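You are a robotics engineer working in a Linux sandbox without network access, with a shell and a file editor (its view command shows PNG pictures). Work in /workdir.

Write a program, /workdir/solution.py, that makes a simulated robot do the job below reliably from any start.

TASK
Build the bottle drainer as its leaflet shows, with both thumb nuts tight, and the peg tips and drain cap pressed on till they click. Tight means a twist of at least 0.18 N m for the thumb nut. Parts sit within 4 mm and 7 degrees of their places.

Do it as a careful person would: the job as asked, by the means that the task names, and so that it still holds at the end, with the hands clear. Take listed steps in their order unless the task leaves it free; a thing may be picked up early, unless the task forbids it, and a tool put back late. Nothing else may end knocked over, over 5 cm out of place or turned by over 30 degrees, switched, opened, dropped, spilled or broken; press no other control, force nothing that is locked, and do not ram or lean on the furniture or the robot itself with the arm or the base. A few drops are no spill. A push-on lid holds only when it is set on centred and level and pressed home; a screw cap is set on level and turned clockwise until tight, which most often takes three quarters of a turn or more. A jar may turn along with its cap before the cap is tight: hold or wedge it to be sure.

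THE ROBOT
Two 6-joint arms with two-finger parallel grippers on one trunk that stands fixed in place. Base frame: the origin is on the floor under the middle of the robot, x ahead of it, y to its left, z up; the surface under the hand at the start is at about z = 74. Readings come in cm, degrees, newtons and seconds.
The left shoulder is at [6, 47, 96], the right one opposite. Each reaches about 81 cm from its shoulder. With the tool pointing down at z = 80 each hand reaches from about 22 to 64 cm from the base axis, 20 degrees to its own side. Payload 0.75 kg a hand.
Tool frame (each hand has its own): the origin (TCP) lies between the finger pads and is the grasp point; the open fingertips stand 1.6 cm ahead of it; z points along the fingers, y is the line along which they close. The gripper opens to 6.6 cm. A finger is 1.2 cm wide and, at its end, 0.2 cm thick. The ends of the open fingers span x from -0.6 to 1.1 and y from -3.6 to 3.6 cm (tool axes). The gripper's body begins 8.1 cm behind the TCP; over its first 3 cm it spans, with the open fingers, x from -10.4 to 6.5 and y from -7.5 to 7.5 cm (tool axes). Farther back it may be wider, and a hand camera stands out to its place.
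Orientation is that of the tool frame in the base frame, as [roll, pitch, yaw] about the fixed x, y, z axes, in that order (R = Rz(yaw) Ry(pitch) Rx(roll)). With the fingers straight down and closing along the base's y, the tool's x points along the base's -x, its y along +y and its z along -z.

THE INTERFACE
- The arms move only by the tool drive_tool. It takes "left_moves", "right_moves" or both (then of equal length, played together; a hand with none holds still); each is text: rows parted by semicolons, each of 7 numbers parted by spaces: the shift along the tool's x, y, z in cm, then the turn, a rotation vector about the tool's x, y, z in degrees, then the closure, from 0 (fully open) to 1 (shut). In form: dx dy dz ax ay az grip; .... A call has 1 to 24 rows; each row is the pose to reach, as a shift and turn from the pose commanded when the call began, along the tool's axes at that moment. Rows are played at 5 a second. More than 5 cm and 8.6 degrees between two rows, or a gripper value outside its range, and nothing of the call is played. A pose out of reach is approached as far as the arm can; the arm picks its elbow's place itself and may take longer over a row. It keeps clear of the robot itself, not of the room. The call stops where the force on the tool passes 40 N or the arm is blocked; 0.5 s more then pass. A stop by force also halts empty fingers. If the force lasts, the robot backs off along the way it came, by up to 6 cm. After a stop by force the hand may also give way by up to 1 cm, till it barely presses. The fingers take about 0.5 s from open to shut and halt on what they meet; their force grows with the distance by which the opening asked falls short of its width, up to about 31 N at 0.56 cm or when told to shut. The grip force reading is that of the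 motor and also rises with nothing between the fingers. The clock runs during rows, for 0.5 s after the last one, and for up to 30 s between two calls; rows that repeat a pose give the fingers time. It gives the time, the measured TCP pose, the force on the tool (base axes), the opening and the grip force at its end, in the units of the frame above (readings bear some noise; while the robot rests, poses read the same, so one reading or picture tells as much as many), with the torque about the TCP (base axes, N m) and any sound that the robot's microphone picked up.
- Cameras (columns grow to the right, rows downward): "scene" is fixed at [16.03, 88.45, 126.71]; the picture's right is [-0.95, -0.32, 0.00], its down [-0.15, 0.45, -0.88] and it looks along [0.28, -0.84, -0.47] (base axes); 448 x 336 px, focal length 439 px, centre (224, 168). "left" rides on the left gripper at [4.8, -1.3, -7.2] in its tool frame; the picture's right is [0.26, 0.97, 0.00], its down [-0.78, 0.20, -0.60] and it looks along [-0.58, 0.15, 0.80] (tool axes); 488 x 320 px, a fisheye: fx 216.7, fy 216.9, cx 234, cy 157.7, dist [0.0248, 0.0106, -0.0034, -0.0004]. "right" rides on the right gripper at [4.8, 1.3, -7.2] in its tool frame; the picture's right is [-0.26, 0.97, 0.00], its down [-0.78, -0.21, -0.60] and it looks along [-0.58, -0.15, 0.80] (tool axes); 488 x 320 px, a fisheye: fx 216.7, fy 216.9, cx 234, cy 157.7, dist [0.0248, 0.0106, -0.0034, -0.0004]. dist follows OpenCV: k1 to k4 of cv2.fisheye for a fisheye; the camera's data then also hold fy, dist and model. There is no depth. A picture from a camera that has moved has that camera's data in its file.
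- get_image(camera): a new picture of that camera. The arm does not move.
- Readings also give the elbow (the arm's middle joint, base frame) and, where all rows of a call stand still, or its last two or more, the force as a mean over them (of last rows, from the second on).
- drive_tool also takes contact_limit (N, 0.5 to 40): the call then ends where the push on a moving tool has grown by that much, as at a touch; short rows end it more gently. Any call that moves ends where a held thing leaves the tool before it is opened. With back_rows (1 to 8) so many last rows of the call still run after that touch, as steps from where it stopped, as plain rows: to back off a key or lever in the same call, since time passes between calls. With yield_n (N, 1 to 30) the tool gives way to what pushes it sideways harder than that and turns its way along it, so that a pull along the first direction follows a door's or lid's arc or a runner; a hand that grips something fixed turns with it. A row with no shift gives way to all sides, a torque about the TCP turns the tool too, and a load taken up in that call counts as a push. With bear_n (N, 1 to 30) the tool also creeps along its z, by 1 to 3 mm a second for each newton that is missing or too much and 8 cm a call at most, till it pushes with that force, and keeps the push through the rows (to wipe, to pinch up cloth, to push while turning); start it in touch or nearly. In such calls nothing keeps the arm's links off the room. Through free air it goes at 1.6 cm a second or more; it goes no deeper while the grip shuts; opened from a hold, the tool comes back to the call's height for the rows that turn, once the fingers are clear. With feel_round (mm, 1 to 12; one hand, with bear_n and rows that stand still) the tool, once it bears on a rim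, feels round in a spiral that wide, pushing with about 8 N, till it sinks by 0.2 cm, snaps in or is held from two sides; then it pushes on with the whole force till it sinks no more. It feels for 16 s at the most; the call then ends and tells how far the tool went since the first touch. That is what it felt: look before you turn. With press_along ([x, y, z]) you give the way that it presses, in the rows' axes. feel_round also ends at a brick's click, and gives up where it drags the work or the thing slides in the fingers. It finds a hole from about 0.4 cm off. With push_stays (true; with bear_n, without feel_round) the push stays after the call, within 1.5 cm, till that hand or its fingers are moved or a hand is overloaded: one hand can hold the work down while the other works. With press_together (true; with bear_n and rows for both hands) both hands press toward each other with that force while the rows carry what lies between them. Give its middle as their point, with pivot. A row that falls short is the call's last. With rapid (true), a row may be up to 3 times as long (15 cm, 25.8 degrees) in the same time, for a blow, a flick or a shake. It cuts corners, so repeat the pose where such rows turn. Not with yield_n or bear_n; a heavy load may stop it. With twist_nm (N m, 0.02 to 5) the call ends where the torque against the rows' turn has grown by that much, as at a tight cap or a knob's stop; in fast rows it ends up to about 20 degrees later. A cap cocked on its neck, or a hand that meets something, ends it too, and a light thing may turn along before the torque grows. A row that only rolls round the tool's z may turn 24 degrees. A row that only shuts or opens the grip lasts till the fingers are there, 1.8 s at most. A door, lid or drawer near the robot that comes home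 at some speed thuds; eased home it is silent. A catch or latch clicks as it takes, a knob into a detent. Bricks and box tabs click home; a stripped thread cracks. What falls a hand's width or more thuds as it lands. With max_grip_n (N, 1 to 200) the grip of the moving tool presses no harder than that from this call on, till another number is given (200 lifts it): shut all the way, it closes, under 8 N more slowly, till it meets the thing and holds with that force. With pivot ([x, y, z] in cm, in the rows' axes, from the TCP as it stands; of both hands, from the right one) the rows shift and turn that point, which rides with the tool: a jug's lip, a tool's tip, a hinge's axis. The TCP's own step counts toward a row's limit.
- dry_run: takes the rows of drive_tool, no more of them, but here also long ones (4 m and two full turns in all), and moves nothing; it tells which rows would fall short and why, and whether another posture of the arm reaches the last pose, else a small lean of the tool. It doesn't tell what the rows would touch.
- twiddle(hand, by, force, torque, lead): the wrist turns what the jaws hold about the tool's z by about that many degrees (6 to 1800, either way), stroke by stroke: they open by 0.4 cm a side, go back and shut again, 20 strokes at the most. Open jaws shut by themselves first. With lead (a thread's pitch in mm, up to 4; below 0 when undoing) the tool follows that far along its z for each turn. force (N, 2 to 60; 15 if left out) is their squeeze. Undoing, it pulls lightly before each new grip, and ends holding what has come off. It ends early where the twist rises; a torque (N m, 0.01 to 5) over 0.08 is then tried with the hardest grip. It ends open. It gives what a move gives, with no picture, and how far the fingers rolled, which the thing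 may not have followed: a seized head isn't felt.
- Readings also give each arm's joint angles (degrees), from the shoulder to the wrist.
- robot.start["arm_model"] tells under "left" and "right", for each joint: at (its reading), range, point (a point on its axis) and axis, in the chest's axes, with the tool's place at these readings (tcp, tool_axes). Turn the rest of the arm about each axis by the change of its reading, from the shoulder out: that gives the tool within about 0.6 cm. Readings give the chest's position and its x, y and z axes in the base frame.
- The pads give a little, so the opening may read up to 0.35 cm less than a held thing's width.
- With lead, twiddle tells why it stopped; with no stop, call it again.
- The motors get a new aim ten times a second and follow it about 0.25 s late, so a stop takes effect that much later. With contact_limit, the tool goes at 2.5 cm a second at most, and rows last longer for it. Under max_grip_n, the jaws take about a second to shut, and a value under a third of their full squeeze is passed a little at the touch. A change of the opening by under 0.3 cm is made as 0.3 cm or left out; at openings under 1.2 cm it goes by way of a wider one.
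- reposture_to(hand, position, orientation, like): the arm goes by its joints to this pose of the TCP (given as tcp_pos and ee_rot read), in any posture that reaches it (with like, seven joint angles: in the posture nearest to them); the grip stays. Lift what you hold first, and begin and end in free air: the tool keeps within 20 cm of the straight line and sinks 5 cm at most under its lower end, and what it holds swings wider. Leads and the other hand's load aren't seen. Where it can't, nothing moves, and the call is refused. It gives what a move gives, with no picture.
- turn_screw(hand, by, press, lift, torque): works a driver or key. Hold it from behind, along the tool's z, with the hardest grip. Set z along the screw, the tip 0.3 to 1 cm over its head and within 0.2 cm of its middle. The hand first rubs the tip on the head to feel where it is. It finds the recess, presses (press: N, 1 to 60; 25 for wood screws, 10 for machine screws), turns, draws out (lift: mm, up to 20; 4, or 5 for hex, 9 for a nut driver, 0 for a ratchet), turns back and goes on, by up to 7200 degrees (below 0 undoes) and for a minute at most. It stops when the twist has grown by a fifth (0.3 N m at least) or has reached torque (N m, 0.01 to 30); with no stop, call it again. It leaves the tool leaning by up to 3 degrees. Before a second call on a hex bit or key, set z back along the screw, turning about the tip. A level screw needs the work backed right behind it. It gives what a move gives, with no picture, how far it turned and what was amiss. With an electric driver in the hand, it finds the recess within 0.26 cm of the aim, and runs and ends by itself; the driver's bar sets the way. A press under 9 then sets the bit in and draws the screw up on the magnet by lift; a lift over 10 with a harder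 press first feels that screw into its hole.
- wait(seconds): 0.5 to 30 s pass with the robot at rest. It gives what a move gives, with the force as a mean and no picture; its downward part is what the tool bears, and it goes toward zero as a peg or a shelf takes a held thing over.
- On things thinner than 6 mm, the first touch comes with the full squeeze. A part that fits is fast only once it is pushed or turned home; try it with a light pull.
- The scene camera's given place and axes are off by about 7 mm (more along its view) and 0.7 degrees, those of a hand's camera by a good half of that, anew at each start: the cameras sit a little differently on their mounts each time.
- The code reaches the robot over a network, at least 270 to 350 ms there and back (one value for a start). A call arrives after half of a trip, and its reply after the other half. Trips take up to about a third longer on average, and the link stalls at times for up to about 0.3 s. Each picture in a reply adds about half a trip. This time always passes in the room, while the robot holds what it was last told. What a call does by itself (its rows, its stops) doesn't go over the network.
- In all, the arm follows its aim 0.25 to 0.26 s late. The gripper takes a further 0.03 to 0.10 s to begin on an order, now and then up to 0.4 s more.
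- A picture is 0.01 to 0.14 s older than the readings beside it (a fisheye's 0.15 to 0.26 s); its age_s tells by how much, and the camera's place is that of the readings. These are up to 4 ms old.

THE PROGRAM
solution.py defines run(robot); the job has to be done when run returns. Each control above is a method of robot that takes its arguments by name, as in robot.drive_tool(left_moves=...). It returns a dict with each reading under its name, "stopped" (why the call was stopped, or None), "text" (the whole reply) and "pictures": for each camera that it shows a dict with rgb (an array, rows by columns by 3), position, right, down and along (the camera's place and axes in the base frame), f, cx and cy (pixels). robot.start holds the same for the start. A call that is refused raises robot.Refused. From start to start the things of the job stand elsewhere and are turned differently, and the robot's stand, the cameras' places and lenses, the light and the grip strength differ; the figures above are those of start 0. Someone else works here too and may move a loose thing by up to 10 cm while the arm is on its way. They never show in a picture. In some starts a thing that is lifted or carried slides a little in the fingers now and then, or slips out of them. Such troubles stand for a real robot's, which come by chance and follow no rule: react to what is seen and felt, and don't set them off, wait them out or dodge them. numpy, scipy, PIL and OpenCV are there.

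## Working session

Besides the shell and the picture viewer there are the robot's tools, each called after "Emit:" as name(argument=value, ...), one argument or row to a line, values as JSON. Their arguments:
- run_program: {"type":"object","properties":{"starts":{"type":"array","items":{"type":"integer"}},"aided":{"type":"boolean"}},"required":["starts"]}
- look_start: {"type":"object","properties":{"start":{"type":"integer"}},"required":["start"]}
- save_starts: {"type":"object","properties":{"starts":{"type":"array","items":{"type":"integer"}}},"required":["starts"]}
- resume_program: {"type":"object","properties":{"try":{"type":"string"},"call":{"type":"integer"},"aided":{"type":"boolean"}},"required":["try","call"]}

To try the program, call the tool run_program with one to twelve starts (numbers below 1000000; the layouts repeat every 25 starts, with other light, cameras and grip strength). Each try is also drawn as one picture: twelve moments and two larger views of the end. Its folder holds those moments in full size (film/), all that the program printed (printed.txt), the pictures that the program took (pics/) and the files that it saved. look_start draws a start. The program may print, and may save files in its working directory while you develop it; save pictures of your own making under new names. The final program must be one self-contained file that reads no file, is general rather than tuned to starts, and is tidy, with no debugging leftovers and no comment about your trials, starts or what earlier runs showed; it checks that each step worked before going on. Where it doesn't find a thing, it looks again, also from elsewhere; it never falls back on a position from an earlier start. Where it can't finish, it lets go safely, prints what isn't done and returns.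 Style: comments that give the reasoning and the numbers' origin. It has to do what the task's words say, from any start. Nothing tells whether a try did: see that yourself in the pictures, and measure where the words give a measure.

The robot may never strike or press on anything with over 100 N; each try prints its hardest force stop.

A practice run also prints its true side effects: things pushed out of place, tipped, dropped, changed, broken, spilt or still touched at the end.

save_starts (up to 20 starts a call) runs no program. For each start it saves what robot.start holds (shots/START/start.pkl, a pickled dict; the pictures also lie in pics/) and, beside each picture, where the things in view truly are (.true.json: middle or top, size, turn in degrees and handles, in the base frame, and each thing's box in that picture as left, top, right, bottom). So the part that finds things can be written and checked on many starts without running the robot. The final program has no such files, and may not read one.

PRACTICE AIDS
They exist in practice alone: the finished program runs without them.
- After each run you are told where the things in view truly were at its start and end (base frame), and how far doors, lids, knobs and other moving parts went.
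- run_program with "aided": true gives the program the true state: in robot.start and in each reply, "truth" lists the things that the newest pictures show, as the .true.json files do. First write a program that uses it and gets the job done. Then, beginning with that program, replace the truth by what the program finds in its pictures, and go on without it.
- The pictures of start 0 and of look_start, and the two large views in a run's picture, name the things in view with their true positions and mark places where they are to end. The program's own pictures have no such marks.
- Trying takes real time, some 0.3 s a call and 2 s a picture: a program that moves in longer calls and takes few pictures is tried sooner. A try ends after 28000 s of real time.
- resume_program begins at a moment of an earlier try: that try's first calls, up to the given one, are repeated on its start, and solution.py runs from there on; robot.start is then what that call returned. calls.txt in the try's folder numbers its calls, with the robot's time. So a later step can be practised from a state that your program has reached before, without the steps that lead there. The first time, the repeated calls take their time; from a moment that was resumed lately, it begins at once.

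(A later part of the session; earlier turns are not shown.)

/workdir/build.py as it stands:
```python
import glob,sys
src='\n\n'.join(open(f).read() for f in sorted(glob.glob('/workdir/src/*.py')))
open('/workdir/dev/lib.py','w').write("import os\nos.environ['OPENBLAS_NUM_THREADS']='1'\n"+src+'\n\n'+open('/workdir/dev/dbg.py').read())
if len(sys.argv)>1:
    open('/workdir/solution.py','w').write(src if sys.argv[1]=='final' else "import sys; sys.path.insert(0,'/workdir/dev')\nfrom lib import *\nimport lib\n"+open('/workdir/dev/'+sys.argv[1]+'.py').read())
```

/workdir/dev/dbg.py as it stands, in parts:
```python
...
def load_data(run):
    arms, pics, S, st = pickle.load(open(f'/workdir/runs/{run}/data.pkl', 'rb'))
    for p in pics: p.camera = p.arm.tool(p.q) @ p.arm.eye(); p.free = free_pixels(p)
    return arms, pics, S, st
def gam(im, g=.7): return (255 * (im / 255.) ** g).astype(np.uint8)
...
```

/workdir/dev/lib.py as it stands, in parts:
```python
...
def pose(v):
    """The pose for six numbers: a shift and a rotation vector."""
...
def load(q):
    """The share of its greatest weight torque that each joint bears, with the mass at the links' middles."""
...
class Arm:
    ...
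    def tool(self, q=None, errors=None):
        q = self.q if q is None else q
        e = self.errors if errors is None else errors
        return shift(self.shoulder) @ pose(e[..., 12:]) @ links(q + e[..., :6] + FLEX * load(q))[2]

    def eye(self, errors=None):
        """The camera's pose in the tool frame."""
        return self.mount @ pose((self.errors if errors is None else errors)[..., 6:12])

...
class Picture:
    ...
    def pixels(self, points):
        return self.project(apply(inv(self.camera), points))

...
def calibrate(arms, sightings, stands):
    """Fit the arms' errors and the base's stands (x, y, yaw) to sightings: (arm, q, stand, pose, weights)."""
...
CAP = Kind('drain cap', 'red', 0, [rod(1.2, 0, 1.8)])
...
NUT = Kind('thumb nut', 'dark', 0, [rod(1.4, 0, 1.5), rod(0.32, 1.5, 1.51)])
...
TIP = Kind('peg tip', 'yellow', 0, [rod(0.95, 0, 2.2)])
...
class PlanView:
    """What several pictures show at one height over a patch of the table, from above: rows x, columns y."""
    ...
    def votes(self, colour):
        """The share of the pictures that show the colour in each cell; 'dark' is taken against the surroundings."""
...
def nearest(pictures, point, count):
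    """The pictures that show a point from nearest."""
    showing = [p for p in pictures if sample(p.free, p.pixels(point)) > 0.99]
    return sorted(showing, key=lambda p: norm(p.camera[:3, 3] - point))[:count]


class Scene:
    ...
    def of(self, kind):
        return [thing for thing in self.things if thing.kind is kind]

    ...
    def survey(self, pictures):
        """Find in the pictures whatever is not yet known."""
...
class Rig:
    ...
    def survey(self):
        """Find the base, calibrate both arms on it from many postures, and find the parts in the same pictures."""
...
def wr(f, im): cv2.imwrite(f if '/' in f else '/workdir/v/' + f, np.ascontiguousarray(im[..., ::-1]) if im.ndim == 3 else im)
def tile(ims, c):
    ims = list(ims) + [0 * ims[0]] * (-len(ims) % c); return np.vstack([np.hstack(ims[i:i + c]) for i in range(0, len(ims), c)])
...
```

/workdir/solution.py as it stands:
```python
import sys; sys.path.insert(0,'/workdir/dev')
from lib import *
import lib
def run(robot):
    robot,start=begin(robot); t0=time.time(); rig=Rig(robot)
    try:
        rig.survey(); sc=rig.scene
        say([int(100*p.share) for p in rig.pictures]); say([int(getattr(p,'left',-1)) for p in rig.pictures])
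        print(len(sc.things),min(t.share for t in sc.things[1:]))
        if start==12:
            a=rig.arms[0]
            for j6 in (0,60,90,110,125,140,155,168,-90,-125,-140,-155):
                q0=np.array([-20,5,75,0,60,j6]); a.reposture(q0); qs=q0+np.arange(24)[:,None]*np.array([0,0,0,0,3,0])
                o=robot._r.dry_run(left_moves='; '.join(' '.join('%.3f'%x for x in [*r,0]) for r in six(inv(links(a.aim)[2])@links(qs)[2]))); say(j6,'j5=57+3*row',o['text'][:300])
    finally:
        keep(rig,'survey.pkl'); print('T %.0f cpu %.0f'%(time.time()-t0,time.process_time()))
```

Emit:
run_program(
  starts=[12,13,14,15,16,17,18,19,20,21,22,23],
)

```text
start 12: the program crashed; ended at 196 s after 80 calls; force stops 0; side effects: none; picture: runs/009_start12/film.png
truly, at the start (base frame, cm): drainer base middle [59.2, 13.5, 76.2], turned -92.0 degrees; saucer hoop middle [62.5, 47.7, 78.9], turned 13.0 degrees; bottle peg middle [54.9, -15.6, 80.8], turned -64.0 degrees; saucer hoop middle [63.5, 43.7, 78.9], turned 13.0 degrees; bottle peg middle [57.6, -21.0, 80.8], turned -64.0 degrees; saucer hoop middle [64.4, 39.6, 78.9], turned 13.0 degrees; bottle peg middle [60.3, -12.9, 80.8], turned -64.0 degrees; saucer hoop middle [65.6, 34.4, 78.9], turned 13.0 degrees; bottle peg middle [63.0, -18.3, 80.8], turned -64.0 degrees; square post middle [65.7, -10.3, 82.9], turned -64.0 degrees; square post middle [68.4, -15.7, 82.9], turned -64.0 degrees; cross bar middle [36.9, 15.8, 74.5], turned -98.0 degrees; cutlery box middle [40.7, 37.8, 77.6], turned -18.0 degrees; cutlery divider middle [41.5, 47.6, 79.0], turned -79.0 degrees; peg tip middle [48.6, 39.2, 75.1], turned -172.0 degrees; peg tip middle [45.1, 22.4, 75.1], turned -135.0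 degrees
truly, at the end (base frame, cm): drainer base middle [59.2, 13.5, 76.2], turned -92.0 degrees; saucer hoop middle [62.5, 47.7, 78.9], turned 13.0 degrees; bottle peg middle [54.9, -15.6, 80.8], turned -64.0 degrees; saucer hoop middle [63.5, 43.7, 78.9], turned 13.0 degrees; bottle peg middle [57.6, -21.0, 80.8], turned -64.0 degrees; saucer hoop middle [64.4, 39.6, 78.9], turned 13.0 degrees; bottle peg middle [60.3, -12.9, 80.8], turned -64.0 degrees; saucer hoop middle [65.6, 34.4, 78.9], turned 13.0 degrees; bottle peg middle [63.0, -18.3, 80.8], turned -64.0 degrees; square post middle [65.7, -10.3, 82.9], turned -64.0 degrees; square post middle [68.4, -15.7, 82.9], turned -64.0 degrees; cross bar middle [36.9, 15.8, 74.5], turned -98.0 degrees; cutlery box middle [40.7, 37.8, 77.6], turned -18.0 degrees; cutlery divider middle [41.5, 47.6, 79.0], turned -79.0 degrees; peg tip middle [48.6, 39.2, 75.1], turned -172.0 degrees; peg tip middle [45.1, 22.4, 75.1], turned -135.0 degrees
T 208 cpu 21
Traceback (most recent call last):
  File "solution.py", line 9, in run
    print(len(sc.things),min(t.share for t in sc.things[1:]))
                         ~~~^^^^^^^^^^^^^^^^^^^^^^^^^^^^^^^^
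  File "solution.py", line 9, in <genexpr>
    print(len(sc.things),min(t.share for t in sc.things[1:]))
                             ^^^^^^^
AttributeError: 'Thing' object has no attribute 'share'

start 13: the program crashed; ended at 195 s after 81 calls; force stops 0; side effects: none; picture: runs/009_start13/film.png
truly, at the start (base frame, cm): drainer base middle [52.1, 7.8, 76.2], turned -90.0 degrees; saucer hoop middle [51.7, 44.9, 78.9], turned 2.0 degrees; bottle peg middle [43.4, -17.8, 80.8], turned -77.0 degrees; saucer hoop middle [51.9, 40.7, 78.9], turned 2.0 degrees; bottle peg middle [44.7, -23.7, 80.8], turned -77.0 degrees; saucer hoop middle [52.0, 36.5, 78.9], turned 2.0 degrees; bottle peg middle [49.2, -16.5, 80.8], turned -77.0 degrees; saucer hoop middle [52.2, 31.2, 78.9], turned 2.0 degrees; bottle peg middle [50.5, -22.4, 80.8], turned -77.0 degrees; square post middle [55.1, -15.2, 82.9], turned -77.0 degrees; square post middle [56.4, -21.1, 82.9], turned -77.0 degrees; cross bar middle [28.9, 8.3, 74.5], turned -91.0 degrees; cutlery box middle [34.3, 28.4, 77.6], turned 66.0 degrees; cutlery divider middle [37.7, 37.6, 79.0], turned -68.0 degrees; peg tip middle [26.1, 26.6, 75.1], turned 110.0 degrees; peg tip middle [30.1, 38.5, 75.1], turned 174.0 degrees
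truly, at the end (base frame, cm): drainer base middle [52.1, 7.8, 76.2], turned -90.0 degrees; saucer hoop middle [51.7, 44.9, 78.9], turned 2.0 degrees; bottle peg middle [43.4, -17.8, 80.8], turned -77.0 degrees; saucer hoop middle [51.9, 40.7, 78.9], turned 2.0 degrees; bottle peg middle [44.7, -23.7, 80.8], turned -77.0 degrees; saucer hoop middle [52.0, 36.5, 78.9], turned 2.0 degrees; bottle peg middle [49.2, -16.5, 80.8], turned -77.0 degrees; saucer hoop middle [52.2, 31.2, 78.9], turned 2.0 degrees; bottle peg middle [50.5, -22.4, 80.8], turned -77.0 degrees; square post middle [55.1, -15.2, 82.9], turned -77.0 degrees; square post middle [56.4, -21.1, 82.9], turned -77.0 degrees; cross bar middle [28.9, 8.3, 74.5], turned -91.0 degrees; cutlery box middle [34.3, 28.4, 77.6], turned 66.0 degrees; cutlery divider middle [37.7, 37.6, 79.0], turned -68.0 degrees; peg tip middle [26.1, 26.6, 75.1], turned 110.0 degrees; peg tip middle [30.1, 38.5, 75.1], turned 174.0 degrees
T 228 cpu 22
Traceback (most recent call last):
  File "solution.py", line 9, in run
    print(len(sc.things),min(t.share for t in sc.things[1:]))
                         ~~~^^^^^^^^^^^^^^^^^^^^^^^^^^^^^^^^
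  File "solution.py", line 9, in <genexpr>
    print(len(sc.things),min(t.share for t in sc.things[1:]))
                             ^^^^^^^
AttributeError: 'Thing' object has no attribute 'share'

start 14: the program crashed; ended at 202 s after 84 calls; force stops 0; side effects: none; picture: runs/009_start14/film.png
truly, at the start (base frame, cm): drainer base middle [54.9, 2.5, 76.2], turned -91.0 degrees; saucer hoop middle [60.7, 38.7, 78.9], turned -9.0 degrees; bottle peg middle [48.5, -18.5, 80.8], turned -90.0 degrees; saucer hoop middle [60.0, 34.5, 78.9], turned -9.0 degrees; bottle peg middle [48.5, -24.5, 80.8], turned -90.0 degrees; saucer hoop middle [59.3, 30.4, 78.9], turned -9.0 degrees; bottle peg middle [54.5, -18.5, 80.8], turned -90.0 degrees; saucer hoop middle [58.4, 25.2, 78.9], turned -9.0 degrees; bottle peg middle [54.5, -24.5, 80.8], turned -90.0 degrees; square post middle [60.5, -18.5, 82.9], turned -90.0 degrees; square post middle [60.5, -24.5, 82.9], turned -90.0 degrees; cross bar middle [30.2, 5.3, 74.5], turned -88.0 degrees; cutlery box middle [35.5, 24.0, 77.6], turned -170.0 degrees; cutlery divider middle [41.6, 33.9, 79.0], turned -61.0 degrees; peg tip middle [42.6, 22.6, 75.1], turned 177.0 degrees; peg tip middle [68.9, 15.8, 75.1], turned 102.0 degrees
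truly, at the end (base frame, cm): drainer base middle [54.9, 2.5, 76.2], turned -91.0 degrees; saucer hoop middle [60.7, 38.7, 78.9], turned -9.0 degrees; bottle peg middle [48.5, -18.5, 80.8], turned -90.0 degrees; saucer hoop middle [60.0, 34.5, 78.9], turned -9.0 degrees; bottle peg middle [48.5, -24.5, 80.8], turned -90.0 degrees; saucer hoop middle [59.3, 30.4, 78.9], turned -9.0 degrees; bottle peg middle [54.5, -18.5, 80.8], turned -90.0 degrees; saucer hoop middle [58.4, 25.2, 78.9], turned -9.0 degrees; bottle peg middle [54.5, -24.5, 80.8], turned -90.0 degrees; square post middle [60.5, -18.5, 82.9], turned -90.0 degrees; square post middle [60.5, -24.5, 82.9], turned -90.0 degrees; cross bar middle [30.2, 5.3, 74.5], turned -88.0 degrees; cutlery box middle [35.5, 24.0, 77.6], turned -170.0 degrees; cutlery divider middle [41.6, 33.9, 79.0], turned -61.0 degrees; peg tip middle [42.6, 22.6, 75.1], turned 177.0 degrees; peg tip middle [68.9, 15.8, 75.1], turned 102.0 degrees
T 231 cpu 27
Traceback (most recent call last):
  File "solution.py", line 9, in run
    print(len(sc.things),min(t.share for t in sc.things[1:]))
                         ~~~^^^^^^^^^^^^^^^^^^^^^^^^^^^^^^^^
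  File "solution.py", line 9, in <genexpr>
    print(len(sc.things),min(t.share for t in sc.things[1:]))
                             ^^^^^^^
AttributeError: 'Thing' object has no attribute 'share'

start 15: the program crashed; ended at 208 s after 82 calls; force stops 0; side effects: none; picture: runs/009_start15/film.png
truly, at the start (base frame, cm): drainer base middle [48.5, 4.5, 76.2], turned -90.0 degrees; saucer hoop middle [57.9, 39.5, 78.9], turned 2.0 degrees; bottle peg middle [52.2, -21.1, 80.8], turned -93.0 degrees; saucer hoop middle [58.1, 35.3, 78.9], turned 2.0 degrees; bottle peg middle [51.9, -27.1, 80.8], turned -93.0 degrees; saucer hoop middle [58.2, 31.1, 78.9], turned 2.0 degrees; bottle peg middle [58.2, -21.4, 80.8], turned -93.0 degrees; saucer hoop middle [58.4, 25.8, 78.9], turned 2.0 degrees; bottle peg middle [57.9, -27.4, 80.8], turned -93.0 degrees; square post middle [64.2, -21.7, 82.9], turned -93.0 degrees; square post middle [63.9, -27.7, 82.9], turned -93.0 degrees; cross bar middle [27.1, 3.5, 74.5], turned -96.0 degrees; cutlery box middle [29.8, 22.2, 77.6], turned 86.0 degrees; cutlery divider middle [42.0, 30.1, 79.0], turned -106.0 degrees; peg tip middle [36.7, 38.2, 75.1], turned -10.0 degrees; peg tip middle [41.0, -18.8, 75.1], turned 56.0 degrees
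truly, at the end (base frame, cm): drainer base middle [48.5, 4.5, 76.2], turned -90.0 degrees; saucer hoop middle [57.9, 39.5, 78.9], turned 2.0 degrees; bottle peg middle [52.2, -21.1, 80.8], turned -93.0 degrees; saucer hoop middle [58.1, 35.3, 78.9], turned 2.0 degrees; bottle peg middle [51.9, -27.1, 80.8], turned -93.0 degrees; saucer hoop middle [58.2, 31.1, 78.9], turned 2.0 degrees; bottle peg middle [58.2, -21.4, 80.8], turned -93.0 degrees; saucer hoop middle [58.4, 25.8, 78.9], turned 2.0 degrees; bottle peg middle [57.9, -27.4, 80.8], turned -93.0 degrees; square post middle [64.2, -21.7, 82.9], turned -93.0 degrees; square post middle [63.9, -27.7, 82.9], turned -93.0 degrees; cross bar middle [27.1, 3.5, 74.5], turned -96.0 degrees; cutlery box middle [29.8, 22.2, 77.6], turned 86.0 degrees; cutlery divider middle [42.0, 30.1, 79.0], turned -106.0 degrees; peg tip middle [36.7, 38.2, 75.1], turned -10.0 degrees; peg tip middle [41.0, -18.8, 75.1], turned 56.0 degrees
T 217 cpu 21
Traceback (most recent call last):
  File "solution.py", line 9, in run
    print(len(sc.things),min(t.share for t in sc.things[1:]))
                         ~~~^^^^^^^^^^^^^^^^^^^^^^^^^^^^^^^^
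  File "solution.py", line 9, in <genexpr>
    print(len(sc.things),min(t.share for t in sc.things[1:]))
                             ^^^^^^^
AttributeError: 'Thing' object has no attribute 'share'

start 16: the program crashed; ended at 205 s after 82 calls; force stops 0; side effects: none; picture: runs/009_start16/film.png
truly, at the start (base frame, cm): drainer base middle [54.2, 14.6, 76.2], turned -90.0 degrees; saucer hoop middle [57.1, 47.6, 78.9], turned 2.0 degrees; bottle peg middle [54.9, -7.1, 80.8], turned -104.0 degrees; saucer hoop middle [57.3, 43.4, 78.9], turned 2.0 degrees; bottle peg middle [53.5, -13.0, 80.8], turned -104.0 degrees; saucer hoop middle [57.4, 39.2, 78.9], turned 2.0 degrees; bottle peg middle [60.7, -8.5, 80.8], turned -104.0 degrees; saucer hoop middle [57.7, 33.9, 78.9], turned 2.0 degrees; bottle peg middle [59.3, -14.4, 80.8], turned -104.0 degrees; square post middle [66.5, -10.0, 82.9], turned -104.0 degrees; square post middle [65.1, -15.8, 82.9], turned -104.0 degrees; cross bar middle [30.5, 7.6, 74.5], turned 80.0 degrees; cutlery box middle [36.5, 30.8, 77.6], turned 178.0 degrees; cutlery divider middle [32.4, 41.2, 79.0], turned -96.0 degrees; peg tip middle [37.5, 13.1, 75.1], turned -112.0 degrees; peg tip middle [38.8, 7.1, 75.1], turned -71.0 degrees
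truly, at the end (base frame, cm): drainer base middle [54.2, 14.6, 76.2], turned -90.0 degrees; saucer hoop middle [57.1, 47.6, 78.9], turned 2.0 degrees; bottle peg middle [54.9, -7.1, 80.8], turned -104.0 degrees; saucer hoop middle [57.3, 43.4, 78.9], turned 2.0 degrees; bottle peg middle [53.5, -13.0, 80.8], turned -104.0 degrees; saucer hoop middle [57.4, 39.2, 78.9], turned 2.0 degrees; bottle peg middle [60.7, -8.5, 80.8], turned -104.0 degrees; saucer hoop middle [57.7, 33.9, 78.9], turned 2.0 degrees; bottle peg middle [59.3, -14.4, 80.8], turned -104.0 degrees; square post middle [66.5, -10.0, 82.9], turned -104.0 degrees; square post middle [65.1, -15.8, 82.9], turned -104.0 degrees; cross bar middle [30.5, 7.6, 74.5], turned 80.0 degrees; cutlery box middle [36.5, 30.8, 77.6], turned 178.0 degrees; peg tip middle [37.5, 13.1, 75.1], turned -112.0 degrees; peg tip middle [38.8, 7.1, 75.1], turned -71.0 degrees; peg tip middle [74.4, 33.6, 75.1], turned -12.0 degrees
T 214 cpu 22
Traceback (most recent call last):
  File "solution.py", line 9, in run
    print(len(sc.things),min(t.share for t in sc.things[1:]))
                         ~~~^^^^^^^^^^^^^^^^^^^^^^^^^^^^^^^^
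  File "solution.py", line 9, in <genexpr>
    print(len(sc.things),min(t.share for t in sc.things[1:]))
                             ^^^^^^^
AttributeError: 'Thing' object has no attribute 'share'

start 17: the program crashed; ended at 198 s after 82 calls; force stops 0; side effects: none; picture: runs/009_start17/film.png
truly, at the start (base frame, cm): drainer base middle [53.8, 13.7, 76.2], turned -93.0 degrees; saucer hoop middle [57.9, 47.3, 78.9], turned -4.0 degrees; bottle peg middle [53.9, -8.8, 80.8], turned -98.0 degrees; saucer hoop middle [57.6, 43.1, 78.9], turned -4.0 degrees; bottle peg middle [53.0, -14.7, 80.8], turned -98.0 degrees; saucer hoop middle [57.4, 38.9, 78.9], turned -4.0 degrees; bottle peg middle [59.8, -9.7, 80.8], turned -98.0 degrees; saucer hoop middle [57.0, 33.6, 78.9], turned -4.0 degrees; bottle peg middle [58.9, -15.6, 80.8], turned -98.0 degrees; square post middle [65.8, -10.5, 82.9], turned -98.0 degrees; square post middle [64.9, -16.5, 82.9], turned -98.0 degrees; cross bar middle [32.1, 13.5, 74.5], turned -89.0 degrees; cutlery box middle [45.8, 38.5, 77.6], turned -151.0 degrees; cutlery divider middle [32.9, 34.8, 79.0], turned -125.0 degrees; peg tip middle [70.6, 42.2, 75.1], turned 163.0 degrees; peg tip middle [36.2, 4.1, 75.1], turned 79.0 degrees
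truly, at the end (base frame, cm): drainer base middle [53.8, 13.7, 76.2], turned -93.0 degrees; saucer hoop middle [57.9, 47.3, 78.9], turned -4.0 degrees; bottle peg middle [53.9, -8.8, 80.8], turned -98.0 degrees; saucer hoop middle [57.6, 43.1, 78.9], turned -4.0 degrees; bottle peg middle [53.0, -14.7, 80.8], turned -98.0 degrees; saucer hoop middle [57.4, 38.9, 78.9], turned -4.0 degrees; bottle peg middle [59.8, -9.7, 80.8], turned -98.0 degrees; saucer hoop middle [57.0, 33.6, 78.9], turned -4.0 degrees; bottle peg middle [58.9, -15.6, 80.8], turned -98.0 degrees; square post middle [65.8, -10.5, 82.9], turned -98.0 degrees; square post middle [64.9, -16.5, 82.9], turned -98.0 degrees; cross bar middle [32.1, 13.5, 74.5], turned -89.0 degrees; cutlery box middle [45.8, 38.5, 77.6], turned -151.0 degrees; cutlery divider middle [32.9, 34.8, 79.0], turned -125.0 degrees; peg tip middle [70.6, 42.2, 75.1], turned 163.0 degrees; peg tip middle [36.2, 4.1, 75.1], turned 79.0 degrees
T 229 cpu 24
Traceback (most recent call last):
  File "solution.py", line 9, in run
    print(len(sc.things),min(t.share for t in sc.things[1:]))
                         ~~~^^^^^^^^^^^^^^^^^^^^^^^^^^^^^^^^
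  File "solution.py", line 9, in <genexpr>
    print(len(sc.things),min(t.share for t in sc.things[1:]))
                             ^^^^^^^
AttributeError: 'Thing' object has no attribute 'share'

start 18: the program crashed; ended at 197 s after 84 calls; force stops 0; side effects: none; picture: runs/009_start18/film.png
truly, at the start (base frame, cm): drainer base middle [53.5, 4.5, 76.2], turned -90.0 degrees; saucer hoop middle [59.4, 37.1, 78.9], turned 2.0 degrees; bottle peg middle [49.5, -17.4, 80.8], turned -90.0 degrees; saucer hoop middle [59.5, 32.9, 78.9], turned 2.0 degrees; bottle peg middle [49.5, -23.4, 80.8], turned -90.0 degrees; saucer hoop middle [59.7, 28.7, 78.9], turned 2.0 degrees; bottle peg middle [55.5, -17.4, 80.8], turned -90.0 degrees; saucer hoop middle [59.8, 23.4, 78.9], turned 2.0 degrees; bottle peg middle [55.5, -23.4, 80.8], turned -90.0 degrees; square post middle [61.5, -17.3, 82.9], turned -90.0 degrees; square post middle [61.5, -23.3, 82.9], turned -90.0 degrees; cross bar middle [33.7, 5.8, 74.5], turned 86.0 degrees; cutlery box middle [39.4, 27.4, 77.6], turned 138.0 degrees; cutlery divider middle [45.7, 38.0, 79.0], turned -76.0 degrees; peg tip middle [30.2, 22.3, 75.1], turned -75.0 degrees; peg tip middle [68.7, 13.7, 75.1], turned 178.0 degrees
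truly, at the end (base frame, cm): drainer base middle [53.5, 4.5, 76.2], turned -90.0 degrees; saucer hoop middle [59.4, 37.1, 78.9], turned 2.0 degrees; bottle peg middle [49.5, -17.4, 80.8], turned -90.0 degrees; saucer hoop middle [59.5, 32.9, 78.9], turned 2.0 degrees; bottle peg middle [49.5, -23.4, 80.8], turned -90.0 degrees; saucer hoop middle [59.7, 28.7, 78.9], turned 2.0 degrees; bottle peg middle [55.5, -17.4, 80.8], turned -90.0 degrees; saucer hoop middle [59.8, 23.4, 78.9], turned 2.0 degrees; bottle peg middle [55.5, -23.4, 80.8], turned -90.0 degrees; square post middle [61.5, -17.3, 82.9], turned -90.0 degrees; square post middle [61.5, -23.3, 82.9], turned -90.0 degrees; cross bar middle [33.7, 5.8, 74.5], turned 86.0 degrees; cutlery box middle [39.4, 27.4, 77.6], turned 138.0 degrees; cutlery divider middle [45.7, 38.0, 79.0], turned -76.0 degrees; peg tip middle [30.2, 22.3, 75.1], turned -75.0 degrees; peg tip middle [68.7, 13.7, 75.1], turned 178.0 degrees
T 223 cpu 24
Traceback (most recent call last):
  File "solution.py", line 9, in run
    print(len(sc.things),min(t.share for t in sc.things[1:]))
                         ~~~^^^^^^^^^^^^^^^^^^^^^^^^^^^^^^^^
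  File "solution.py", line 9, in <genexpr>
    print(len(sc.things),min(t.share for t in sc.things[1:]))
                             ^^^^^^^
AttributeError: 'Thing' object has no attribute 'share'

start 19: the program crashed; ended at 198 s after 82 calls; force stops 0; side effects: none; picture: runs/009_start19/film.png
truly, at the start (base frame, cm): drainer base middle [54.7, 15.3, 76.2], turned -87.0 degrees; saucer hoop middle [58.2, 49.0, 78.9], turned 5.0 degrees; bottle peg middle [48.4, -12.1, 80.8], turned -68.0 degrees; saucer hoop middle [58.6, 44.8, 78.9], turned 5.0 degrees; bottle peg middle [50.6, -17.7, 80.8], turned -68.0 degrees; saucer hoop middle [58.9, 40.6, 78.9], turned 5.0 degrees; bottle peg middle [53.9, -9.8, 80.8], turned -68.0 degrees; saucer hoop middle [59.4, 35.4, 78.9], turned 5.0 degrees; bottle peg middle [56.2, -15.4, 80.8], turned -68.0 degrees; square post middle [59.5, -7.6, 82.9], turned -68.0 degrees; square post middle [61.7, -13.1, 82.9], turned -68.0 degrees; cross bar middle [36.3, 10.7, 74.5], turned -96.0 degrees; cutlery box middle [44.1, 37.0, 77.6], turned -88.0 degrees; cutlery divider middle [35.9, 44.7, 79.0], turned -107.0 degrees; peg tip middle [44.2, 49.4, 75.1], turned -72.0 degrees; peg tip middle [70.1, 27.1, 75.1], turned 0.0 degrees
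truly, at the end (base frame, cm): drainer base middle [54.7, 15.3, 76.2], turned -87.0 degrees; saucer hoop middle [58.2, 49.0, 78.9], turned 5.0 degrees; bottle peg middle [48.4, -12.1, 80.8], turned -68.0 degrees; saucer hoop middle [58.6, 44.8, 78.9], turned 5.0 degrees; bottle peg middle [50.6, -17.7, 80.8], turned -68.0 degrees; saucer hoop middle [58.9, 40.6, 78.9], turned 5.0 degrees; bottle peg middle [53.9, -9.8, 80.8], turned -68.0 degrees; saucer hoop middle [59.4, 35.4, 78.9], turned 5.0 degrees; bottle peg middle [56.2, -15.4, 80.8], turned -68.0 degrees; square post middle [59.5, -7.6, 82.9], turned -68.0 degrees; square post middle [61.7, -13.1, 82.9], turned -68.0 degrees; cross bar middle [36.3, 10.7, 74.5], turned -96.0 degrees; cutlery box middle [44.1, 37.0, 77.6], turned -88.0 degrees; cutlery divider middle [35.9, 44.7, 79.0], turned -107.0 degrees; peg tip middle [44.2, 49.4, 75.1], turned -72.0 degrees; peg tip middle [70.1, 27.1, 75.1], turned 0.0 degrees
T 225 cpu 23
Traceback (most recent call last):
  File "solution.py", line 9, in run
    print(len(sc.things),min(t.share for t in sc.things[1:]))
                         ~~~^^^^^^^^^^^^^^^^^^^^^^^^^^^^^^^^
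  File "solution.py", line 9, in <genexpr>
    print(len(sc.things),min(t.share for t in sc.things[1:]))
                             ^^^^^^^
AttributeError: 'Thing' object has no attribute 'share'

start 20: the program crashed; ended at 191 s after 81 calls; force stops 0; side effects: none; picture: runs/009_start20/film.png
truly, at the start (base frame, cm): drainer base middle [61.8, 10.3, 76.2], turned -94.0 degrees; saucer hoop middle [62.5, 45.1, 78.9], turned 5.0 degrees; bottle peg middle [49.6, -11.7, 80.8], turned -99.0 degrees; saucer hoop middle [62.8, 41.0, 78.9], turned 5.0 degrees; bottle peg middle [48.7, -17.6, 80.8], turned -99.0 degrees; saucer hoop middle [63.2, 36.8, 78.9], turned 5.0 degrees; bottle peg middle [55.5, -12.6, 80.8], turned -99.0 degrees; saucer hoop middle [63.6, 31.5, 78.9], turned 5.0 degrees; bottle peg middle [54.6, -18.5, 80.8], turned -99.0 degrees; square post middle [61.5, -13.5, 82.9], turned -99.0 degrees; square post middle [60.6, -19.4, 82.9], turned -99.0 degrees; cross bar middle [38.2, 10.5, 74.5], turned -90.0 degrees; cutlery box middle [50.9, 31.8, 77.6], turned -84.0 degrees; cutlery divider middle [51.5, 43.7, 79.0], turned -79.0 degrees; peg tip middle [37.1, -6.2, 75.1], turned -142.0 degrees; peg tip middle [50.1, 37.7, 75.1], turned 171.0 degrees
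truly, at the end (base frame, cm): drainer base middle [61.8, 10.3, 76.2], turned -94.0 degrees; saucer hoop middle [62.5, 45.1, 78.9], turned 5.0 degrees; bottle peg middle [49.6, -11.7, 80.8], turned -99.0 degrees; saucer hoop middle [62.8, 41.0, 78.9], turned 5.0 degrees; bottle peg middle [48.7, -17.6, 80.8], turned -99.0 degrees; saucer hoop middle [63.2, 36.8, 78.9], turned 5.0 degrees; bottle peg middle [55.5, -12.6, 80.8], turned -99.0 degrees; saucer hoop middle [63.6, 31.5, 78.9], turned 5.0 degrees; bottle peg middle [54.6, -18.5, 80.8], turned -99.0 degrees; square post middle [61.5, -13.5, 82.9], turned -99.0 degrees; square post middle [60.6, -19.4, 82.9], turned -99.0 degrees; cross bar middle [38.2, 10.5, 74.5], turned -90.0 degrees; cutlery box middle [50.9, 31.8, 77.6], turned -84.0 degrees; cutlery divider middle [51.5, 43.7, 79.0], turned -79.0 degrees; peg tip middle [37.1, -6.2, 75.1], turned -142.0 degrees; peg tip middle [50.1, 37.7, 75.1], turned 171.0 degrees
T 215 cpu 23
Traceback (most recent call last):
  File "solution.py", line 9, in run
    print(len(sc.things),min(t.share for t in sc.things[1:]))
                         ~~~^^^^^^^^^^^^^^^^^^^^^^^^^^^^^^^^
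  File "solution.py", line 9, in <genexpr>
    print(len(sc.things),min(t.share for t in sc.things[1:]))
                             ^^^^^^^
AttributeError: 'Thing' object has no attribute 'share'

start 21: the program crashed; ended at 186 s after 80 calls; force stops 0; side effects: none; picture: runs/009_start21/film.png
truly, at the start (base frame, cm): drainer base middle [62.1, -7.3, 76.2], turned -95.0 degrees; saucer hoop middle [63.1, 27.5, 78.9], turned 15.0 degrees; bottle peg middle [55.9, -33.7, 80.8], turned -84.0 degrees; saucer hoop middle [64.2, 23.4, 78.9], turned 15.0 degrees; bottle peg middle [56.5, -39.7, 80.8], turned -84.0 degrees; saucer hoop middle [65.2, 19.4, 78.9], turned 15.0 degrees; bottle peg middle [61.8, -33.1, 80.8], turned -84.0 degrees; saucer hoop middle [66.6, 14.3, 78.9], turned 15.0 degrees; bottle peg middle [62.5, -39.1, 80.8], turned -84.0 degrees; square post middle [67.8, -32.5, 82.9], turned -84.0 degrees; square post middle [68.4, -38.4, 82.9], turned -84.0 degrees; cross bar middle [35.0, -2.1, 74.5], turned 97.0 degrees; cutlery box middle [43.2, 14.7, 77.6], turned -157.0 degrees; cutlery divider middle [51.4, 27.6, 79.0], turned -88.0 degrees; peg tip middle [51.7, 19.2, 75.1], turned 155.0 degrees; peg tip middle [38.5, 26.3, 75.1], turned 106.0 degrees
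truly, at the end (base frame, cm): drainer base middle [62.1, -7.3, 76.2], turned -95.0 degrees; saucer hoop middle [63.1, 27.5, 78.9], turned 15.0 degrees; bottle peg middle [55.9, -33.7, 80.8], turned -84.0 degrees; saucer hoop middle [64.2, 23.4, 78.9], turned 15.0 degrees; bottle peg middle [56.5, -39.7, 80.8], turned -84.0 degrees; saucer hoop middle [65.2, 19.4, 78.9], turned 15.0 degrees; bottle peg middle [61.8, -33.1, 80.8], turned -84.0 degrees; saucer hoop middle [66.6, 14.3, 78.9], turned 15.0 degrees; bottle peg middle [62.5, -39.1, 80.8], turned -84.0 degrees; square post middle [67.8, -32.5, 82.9], turned -84.0 degrees; square post middle [68.4, -38.4, 82.9], turned -84.0 degrees; cross bar middle [35.0, -2.1, 74.5], turned 97.0 degrees; cutlery box middle [43.2, 14.7, 77.6], turned -157.0 degrees; cutlery divider middle [51.4, 27.6, 79.0], turned -88.0 degrees; peg tip middle [51.7, 19.2, 75.1], turned 155.0 degrees; peg tip middle [38.5, 26.3, 75.1], turned 106.0 degrees
T 209 cpu 22
Traceback (most recent call last):
  File "solution.py", line 9, in run
    print(len(sc.things),min(t.share for t in sc.things[1:]))
                         ~~~^^^^^^^^^^^^^^^^^^^^^^^^^^^^^^^^
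  File "solution.py", line 9, in <genexpr>
    print(len(sc.things),min(t.share for t in sc.things[1:]))
                             ^^^^^^^
AttributeError: 'Thing' object has no attribute 'share'

start 22: the program crashed; ended at 200 s after 80 calls; force stops 0; side effects: none; picture: runs/009_start22/film.png
truly, at the start (base frame, cm): drainer base middle [48.5, 9.5, 76.2], turned -90.0 degrees; saucer hoop middle [53.1, 43.4, 78.9], turned -2.0 degrees; bottle peg middle [46.9, -13.7, 80.8], turned -80.0 degrees; saucer hoop middle [53.0, 39.2, 78.9], turned -2.0 degrees; bottle peg middle [47.9, -19.7, 80.8], turned -80.0 degrees; saucer hoop middle [52.8, 35.0, 78.9], turned -2.0 degrees; bottle peg middle [52.8, -12.7, 80.8], turned -80.0 degrees; saucer hoop middle [52.6, 29.7, 78.9], turned -2.0 degrees; bottle peg middle [53.8, -18.6, 80.8], turned -80.0 degrees; square post middle [58.7, -11.7, 82.9], turned -80.0 degrees; square post middle [59.7, -17.6, 82.9], turned -80.0 degrees; cross bar middle [29.4, 6.9, 74.5], turned -113.0 degrees; cutlery box middle [31.6, 28.4, 77.6], turned -96.0 degrees; cutlery divider middle [30.0, 41.9, 79.0], turned -91.0 degrees; peg tip middle [39.7, 38.2, 75.1], turned 119.0 degrees; peg tip middle [41.9, 32.5, 75.1], turned 52.0 degrees
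truly, at the end (base frame, cm): drainer base middle [48.5, 9.5, 76.2], turned -90.0 degrees; saucer hoop middle [53.1, 43.4, 78.9], turned -2.0 degrees; bottle peg middle [46.9, -13.7, 80.8], turned -80.0 degrees; saucer hoop middle [53.0, 39.2, 78.9], turned -2.0 degrees; bottle peg middle [47.9, -19.7, 80.8], turned -80.0 degrees; saucer hoop middle [52.8, 35.0, 78.9], turned -2.0 degrees; bottle peg middle [52.8, -12.7, 80.8], turned -80.0 degrees; saucer hoop middle [52.6, 29.7, 78.9], turned -2.0 degrees; bottle peg middle [53.8, -18.6, 80.8], turned -80.0 degrees; square post middle [58.7, -11.7, 82.9], turned -80.0 degrees; square post middle [59.7, -17.6, 82.9], turned -80.0 degrees; cross bar middle [29.4, 6.9, 74.5], turned -113.0 degrees; cutlery box middle [31.6, 28.4, 77.6], turned -96.0 degrees; cutlery divider middle [30.0, 41.9, 79.0], turned -91.0 degrees; peg tip middle [39.7, 38.2, 75.1], turned 119.0 degrees; peg tip middle [41.9, 32.5, 75.1], turned 52.0 degrees
T 225 cpu 22
Traceback (most recent call last):
  File "solution.py", line 9, in run
    print(len(sc.things),min(t.share for t in sc.things[1:]))
                         ~~~^^^^^^^^^^^^^^^^^^^^^^^^^^^^^^^^
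  File "solution.py", line 9, in <genexpr>
    print(len(sc.things),min(t.share for t in sc.things[1:]))
                             ^^^^^^^
AttributeError: 'Thing' object has no attribute 'share'

start 23: the program crashed; ended at 198 s after 81 calls; force stops 0; side effects: none; picture: runs/009_start23/film.png
truly, at the start (base frame, cm): drainer base middle [53.5, -5.5, 76.2], turned -90.0 degrees; saucer hoop middle [53.8, 28.5, 78.9], turned -3.0 degrees; bottle peg middle [48.5, -28.4, 80.8], turned -92.0 degrees; saucer hoop middle [53.6, 24.3, 78.9], turned -3.0 degrees; bottle peg middle [48.3, -34.4, 80.8], turned -92.0 degrees; saucer hoop middle [53.4, 20.1, 78.9], turned -3.0 degrees; bottle peg middle [54.5, -28.5, 80.8], turned -92.0 degrees; saucer hoop middle [53.1, 14.9, 78.9], turned -3.0 degrees; bottle peg middle [54.3, -34.5, 80.8], turned -92.0 degrees; square post middle [60.5, -28.7, 82.9], turned -92.0 degrees; square post middle [60.3, -34.7, 82.9], turned -92.0 degrees; cross bar middle [34.4, -3.2, 74.5], turned -98.0 degrees; cutlery box middle [33.2, 23.8, 77.6], turned 23.0 degrees; cutlery divider middle [41.8, 21.3, 79.0], turned -80.0 degrees; peg tip middle [66.4, 11.3, 75.1], turned 89.0 degrees; peg tip middle [40.6, 14.2, 75.1], turned 162.0 degrees
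truly, at the end (base frame, cm): drainer base middle [53.5, -5.5, 76.2], turned -90.0 degrees; saucer hoop middle [53.8, 28.5, 78.9], turned -3.0 degrees; bottle peg middle [48.5, -28.4, 80.8], turned -92.0 degrees; saucer hoop middle [53.6, 24.3, 78.9], turned -3.0 degrees; bottle peg middle [48.3, -34.4, 80.8], turned -92.0 degrees; saucer hoop middle [53.4, 20.1, 78.9], turned -3.0 degrees; bottle peg middle [54.5, -28.5, 80.8], turned -92.0 degrees; saucer hoop middle [53.1, 14.9, 78.9], turned -3.0 degrees; bottle peg middle [54.3, -34.5, 80.8], turned -92.0 degrees; square post middle [60.5, -28.7, 82.9], turned -92.0 degrees; square post middle [60.3, -34.7, 82.9], turned -92.0 degrees; cross bar middle [34.4, -3.2, 74.5], turned -98.0 degrees; cutlery box middle [33.2, 23.8, 77.6], turned 23.0 degrees; cutlery divider middle [41.8, 21.3, 79.0], turned -80.0 degrees; peg tip middle [66.4, 11.3, 75.1], turned 89.0 degrees; peg tip middle [40.6, 14.2, 75.1], turned 162.0 degrees
T 224 cpu 24
Traceback (most recent call last):
  File "solution.py", line 9, in run
    print(len(sc.things),min(t.share for t in sc.things[1:]))
                         ~~~^^^^^^^^^^^^^^^^^^^^^^^^^^^^^^^^
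  File "solution.py", line 9, in <genexpr>
    print(len(sc.things),min(t.share for t in sc.things[1:]))
                             ^^^^^^^
AttributeError: 'Thing' object has no attribute 'share'
```

```bash
cd /workdir && cat > t1.py <<'E'
import sys; sys.path.insert(0,'dev')
from lib import *
for s in range(12,24):
    rig=pickle.load(open(f'runs/009_start{s}/survey.pkl','rb')); sc=rig.scene
    print(s,len(sc.things),'min %.2f'%min(getattr(t,'share',1) for t in sc.things),'sight',len(rig.sightings),len(rig.pictures),'bad',[int(100*p.share) for p in rig.pictures if 0<=p.share<.62],'left %.0f'%calibrate(rig.arms,rig.sightings,rig.stands).max(),sc.mat[:2,3].round(),[tuple(t.pose[:2,3].round().astype(int).tolist()) for t in sc.of(NUT)+sc.of(CAP)+sc.of(TIP)])
    pickle.dump((rig.arms,rig.sightings,rig.stands,sc),open(f'v/survey{s}.pkl','wb'))
E
python t1.py; cat runs/009_start1[23]/out.txt | cut -c1-200 | head
```

```text
12 24 min 0.37 sight 30 37 bad [50, 55, 58, 55, 55, 45, 50, 57, 51, 59] left 2 [55. 14.] [(50, 35), (38, -18), (42, -5), (49, 39), (33, 32), (35, 37), (45, 22)]
13 24 min 0.33 sight 33 37 bad [61, 52, 60] left 2 [44. 10.] [(32, -11), (23, 8), (38, 17), (30, 38), (26, 26), (36, 11), (30, -18)]
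14 24 min 0.36 sight 20 38 bad [58, 61, 53, 48, 37, 49, 49, 53, 45, 55, 53, 60, 38, 42, 54, 56, 45, 22, 45, 50] left 2 [49.  4.] [(66, -22), (49, -32), (33, -25), (37, -11), (68, 16), (42, 23), (37, -2)]
15 24 min 0.37 sight 32 37 bad [60, 45, 58, 54, 60, 53, 60] left 2 [44.  3.] [(65, -12), (34, -25), (33, 4), (37, 38), (46, -17), (41, -19), (33, -20)]
16 23 min 0.44 sight 26 37 bad [53, 59, 59, 59, 56, 44, 39, 41, 58, 53, 55, 40, 43, 44, 47] left 2 [48. 14.] [(45, -23), (41, -14), (43, -5), (38, 7), (37, 13), (37, 24)]
17 24 min 0.46 sight 30 37 bad [47, 53, 58, 53, 35, 59, 54, 60, 60] left 2 [49. 14.] [(41, -7), (34, -10), (34, -3), (39, 49), (39, 22), (36, 4), (70, 42)]
18 24 min 0.38 sight 34 38 bad [60, 61, 61, 50, 55, 60, 61, 56, 58] left 2 [50.  3.] [(38, -26), (36, -17), (54, -32), (69, 14), (40, 0), (31, 22), (29, 17)]
19 24 min 0.33 sight 27 37 bad [43, 55, 56, 60, 53, 59, 59, 50, 46, 50, 50, 47, 53] left 2 [49. 14.] [(39, -6), (30, -9), (41, -21), (44, 50), (30, 31), (70, 28), (38, -14)]
20 24 min 0.43 sight 31 37 bad [49, 55, 58, 56, 48, 57, 60, 35, 59] left 2 [54. 10.] [(41, -24), (42, -19), (36, -11), (37, -6), (41, 41), (42, 18), (50, 38)]
21 24 min 0.40 sight 30 36 bad [33, 59, 58, 60, 59, 29, 54, 58, 60] left 2 [53. -6.] [(38, -32), (44, -30), (44, -16), (45, -39), (46, -23), (38, 26), (51, 19)]
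22 24 min 0.41 sight 29 36 bad [57, 41, 53, 53, 60, 50, 57, 51, 57, 60, 59, 60] left 2 [45. 11.] [(33, -19), (47, -29), (37, -12), (41, 38), (36, 22), (64, 16), (43, 33)]
23 24 min 0.41 sight 33 37 bad [61, 51, 55, 59, 60, 61] left 2 [50. -6.] [(35, -21), (37, -30), (69, -24), (67, 12), (41, 14), (29, -7), (28, 0)]
[80 196s c21] [74, 70, 66, 71, 64, 50, 55, 80, 71, 58, 64, 55, -100, 63, -100, 62, 76, 82, 79, 70, 76, 55, 77, 70, 45, 50, 73, 79, 63, 64, 57, 63, 51, -100, 59, 80, 82]
[80 196s c21] [0, 0, 0, 0, 1, -1, 1, 0, 0, 1, 1, 1, -1, 0, -1, 1, 1, 1, 1, 0, 0, 0, 0, 1, -1, -1, 1, 0, 1, 1, 1, 1, -1, -1, 1, 0, 0]
[81 195s c22] [84, 85, 79, 81, 75, 61, 72, 88, 84, 71, 78, 67, -100, 77, -100, 72, 84, 93, 87, 84, 85, 74, 86, 80, 52, 64, 77, 85, 70, 81, 62, 60, 64, -100, 70, 82, 84]
[81 195s c22] [0, 0, 0, 0, 0, 0, 1, 1, 1, 1, 0, 1, -1, 1, -1, 1, 0, 0, 0, 0, 0, 0, 1, 1, -1, 0, 0, 0, 1, 0, 1, 1, 1, -1, 0, 0, 0]
```

```bash
cd /workdir && cat > t1.py <<'E'
import sys; sys.path.insert(0,'dev')
from lib import *
rig=pickle.load(open(f'runs/009_start14/survey.pkl','rb')); sc=rig.scene
ims=[p.rgb for p in sorted([p for p in rig.pictures if p.share>0],key=lambda p:p.share)[:3]]
rig=pickle.load(open(f'runs/009_start16/survey.pkl','rb')); sc=rig.scene
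P=np.array([74.4,33.6,75])
for p in nearest(rig.pictures,P,3):
    im=p.rgb.copy(); cv2.circle(im,p.pixels(P).astype(int),14,(255,0,255),1); ims.append(im)
wr('a.png',tile(ims,3))
E
python t1.py
```

```text
(no output)
```

View /workdir/v/a.png

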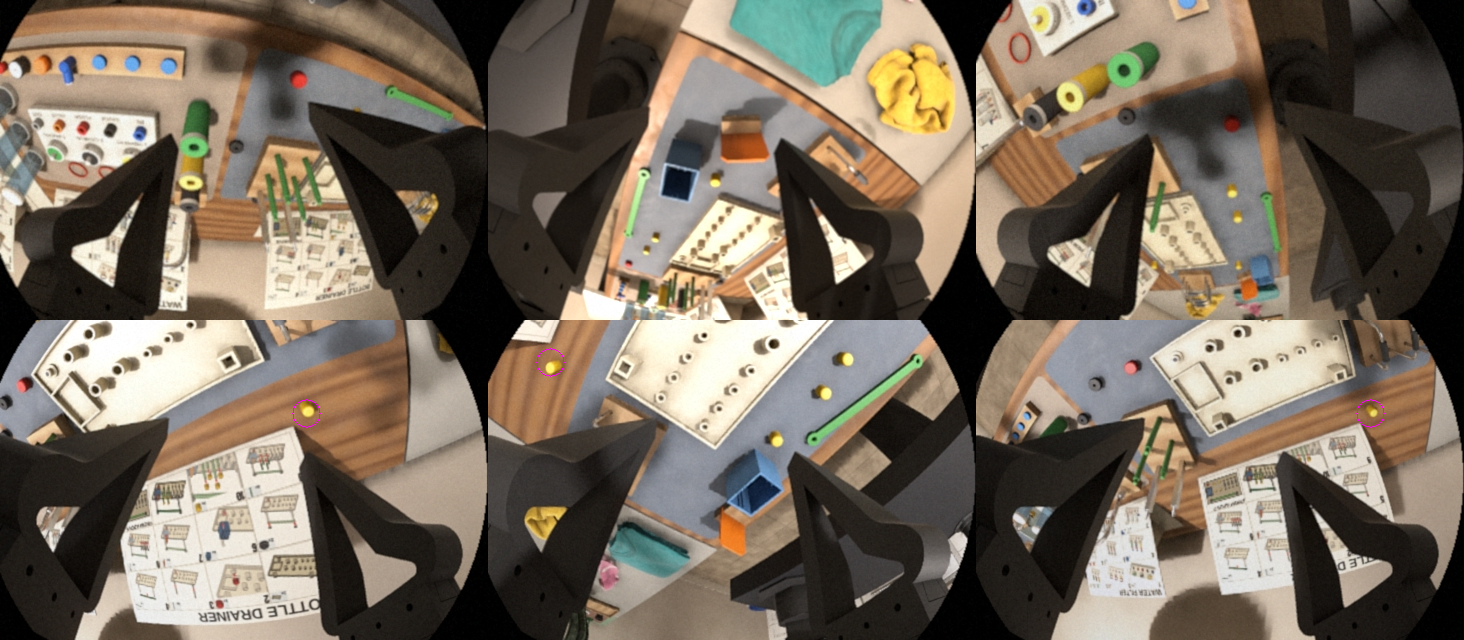

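```bash
cd /workdir && cat >> dev/dbg.py <<'E'
def survey_pics(s):
    arms, S, st, sc = pickle.load(open(f'/workdir/v/survey{s}.pkl', 'rb'))
    if s >= 12: return pickle.load(open(f'/workdir/runs/009_start{s}/survey.pkl', 'rb')).pictures, sc
    pics = [p for p in load_data(f'007_start{s}')[1] if p.tag in ('first', 'survey')]
    for p in pics: p.arm = arms[p.arm.side == 'right']; p.camera = p.arm.tool(p.q) @ p.arm.eye()
    return pics, sc
E
python build.py; cat > t1.py <<'E'
import sys; sys.path.insert(0,'dev')
from lib import *
ims=[]
for s in range(24):
    pics,sc=survey_pics(s)
    v=PlanView(pics,sc.mat[:2,3]+(4,0),(32,52),0)
    a=np.ma.median(np.ma.array(v.rgb,mask=~np.repeat(v.seen[...,None],3,-1)),0).filled(0).astype(np.uint8)
    w=PlanView(pics,sc.mat[:2,3]+(19+8.5,0),(7.5,18),0); f=(w.votes('wood')>.5).mean(1); x=w.corner[0]+w.CELL*np.argmax(f<.6)
    a[int((x-v.corner[0])/.3),::2]=(255,0,255); print(s,'%.1f'%(x-sc.mat[0,3]-19),end='; ')
    ims.append(cv2.resize(gam(a[::-1,::-1],.8),(300,185),interpolation=cv2.INTER_AREA))
wr('a.png',tile(ims,5))
E
python t1.py
```

```text
0 4.3; 1 3.4; 2 1.9; 3 6.1; 4 6.7; 5 7.0; 6 5.5; 7 6.4; 8 1.0; 9 5.2; 10 6.7; 11 8.2; 12 5.2; 13 14.5; 14 4.9; 15 7.9; 16 8.2; 17 4.0; 18 7.0; 19 3.4; 20 4.9; 21 4.9; 22 4.9; 23 3.1; 
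```

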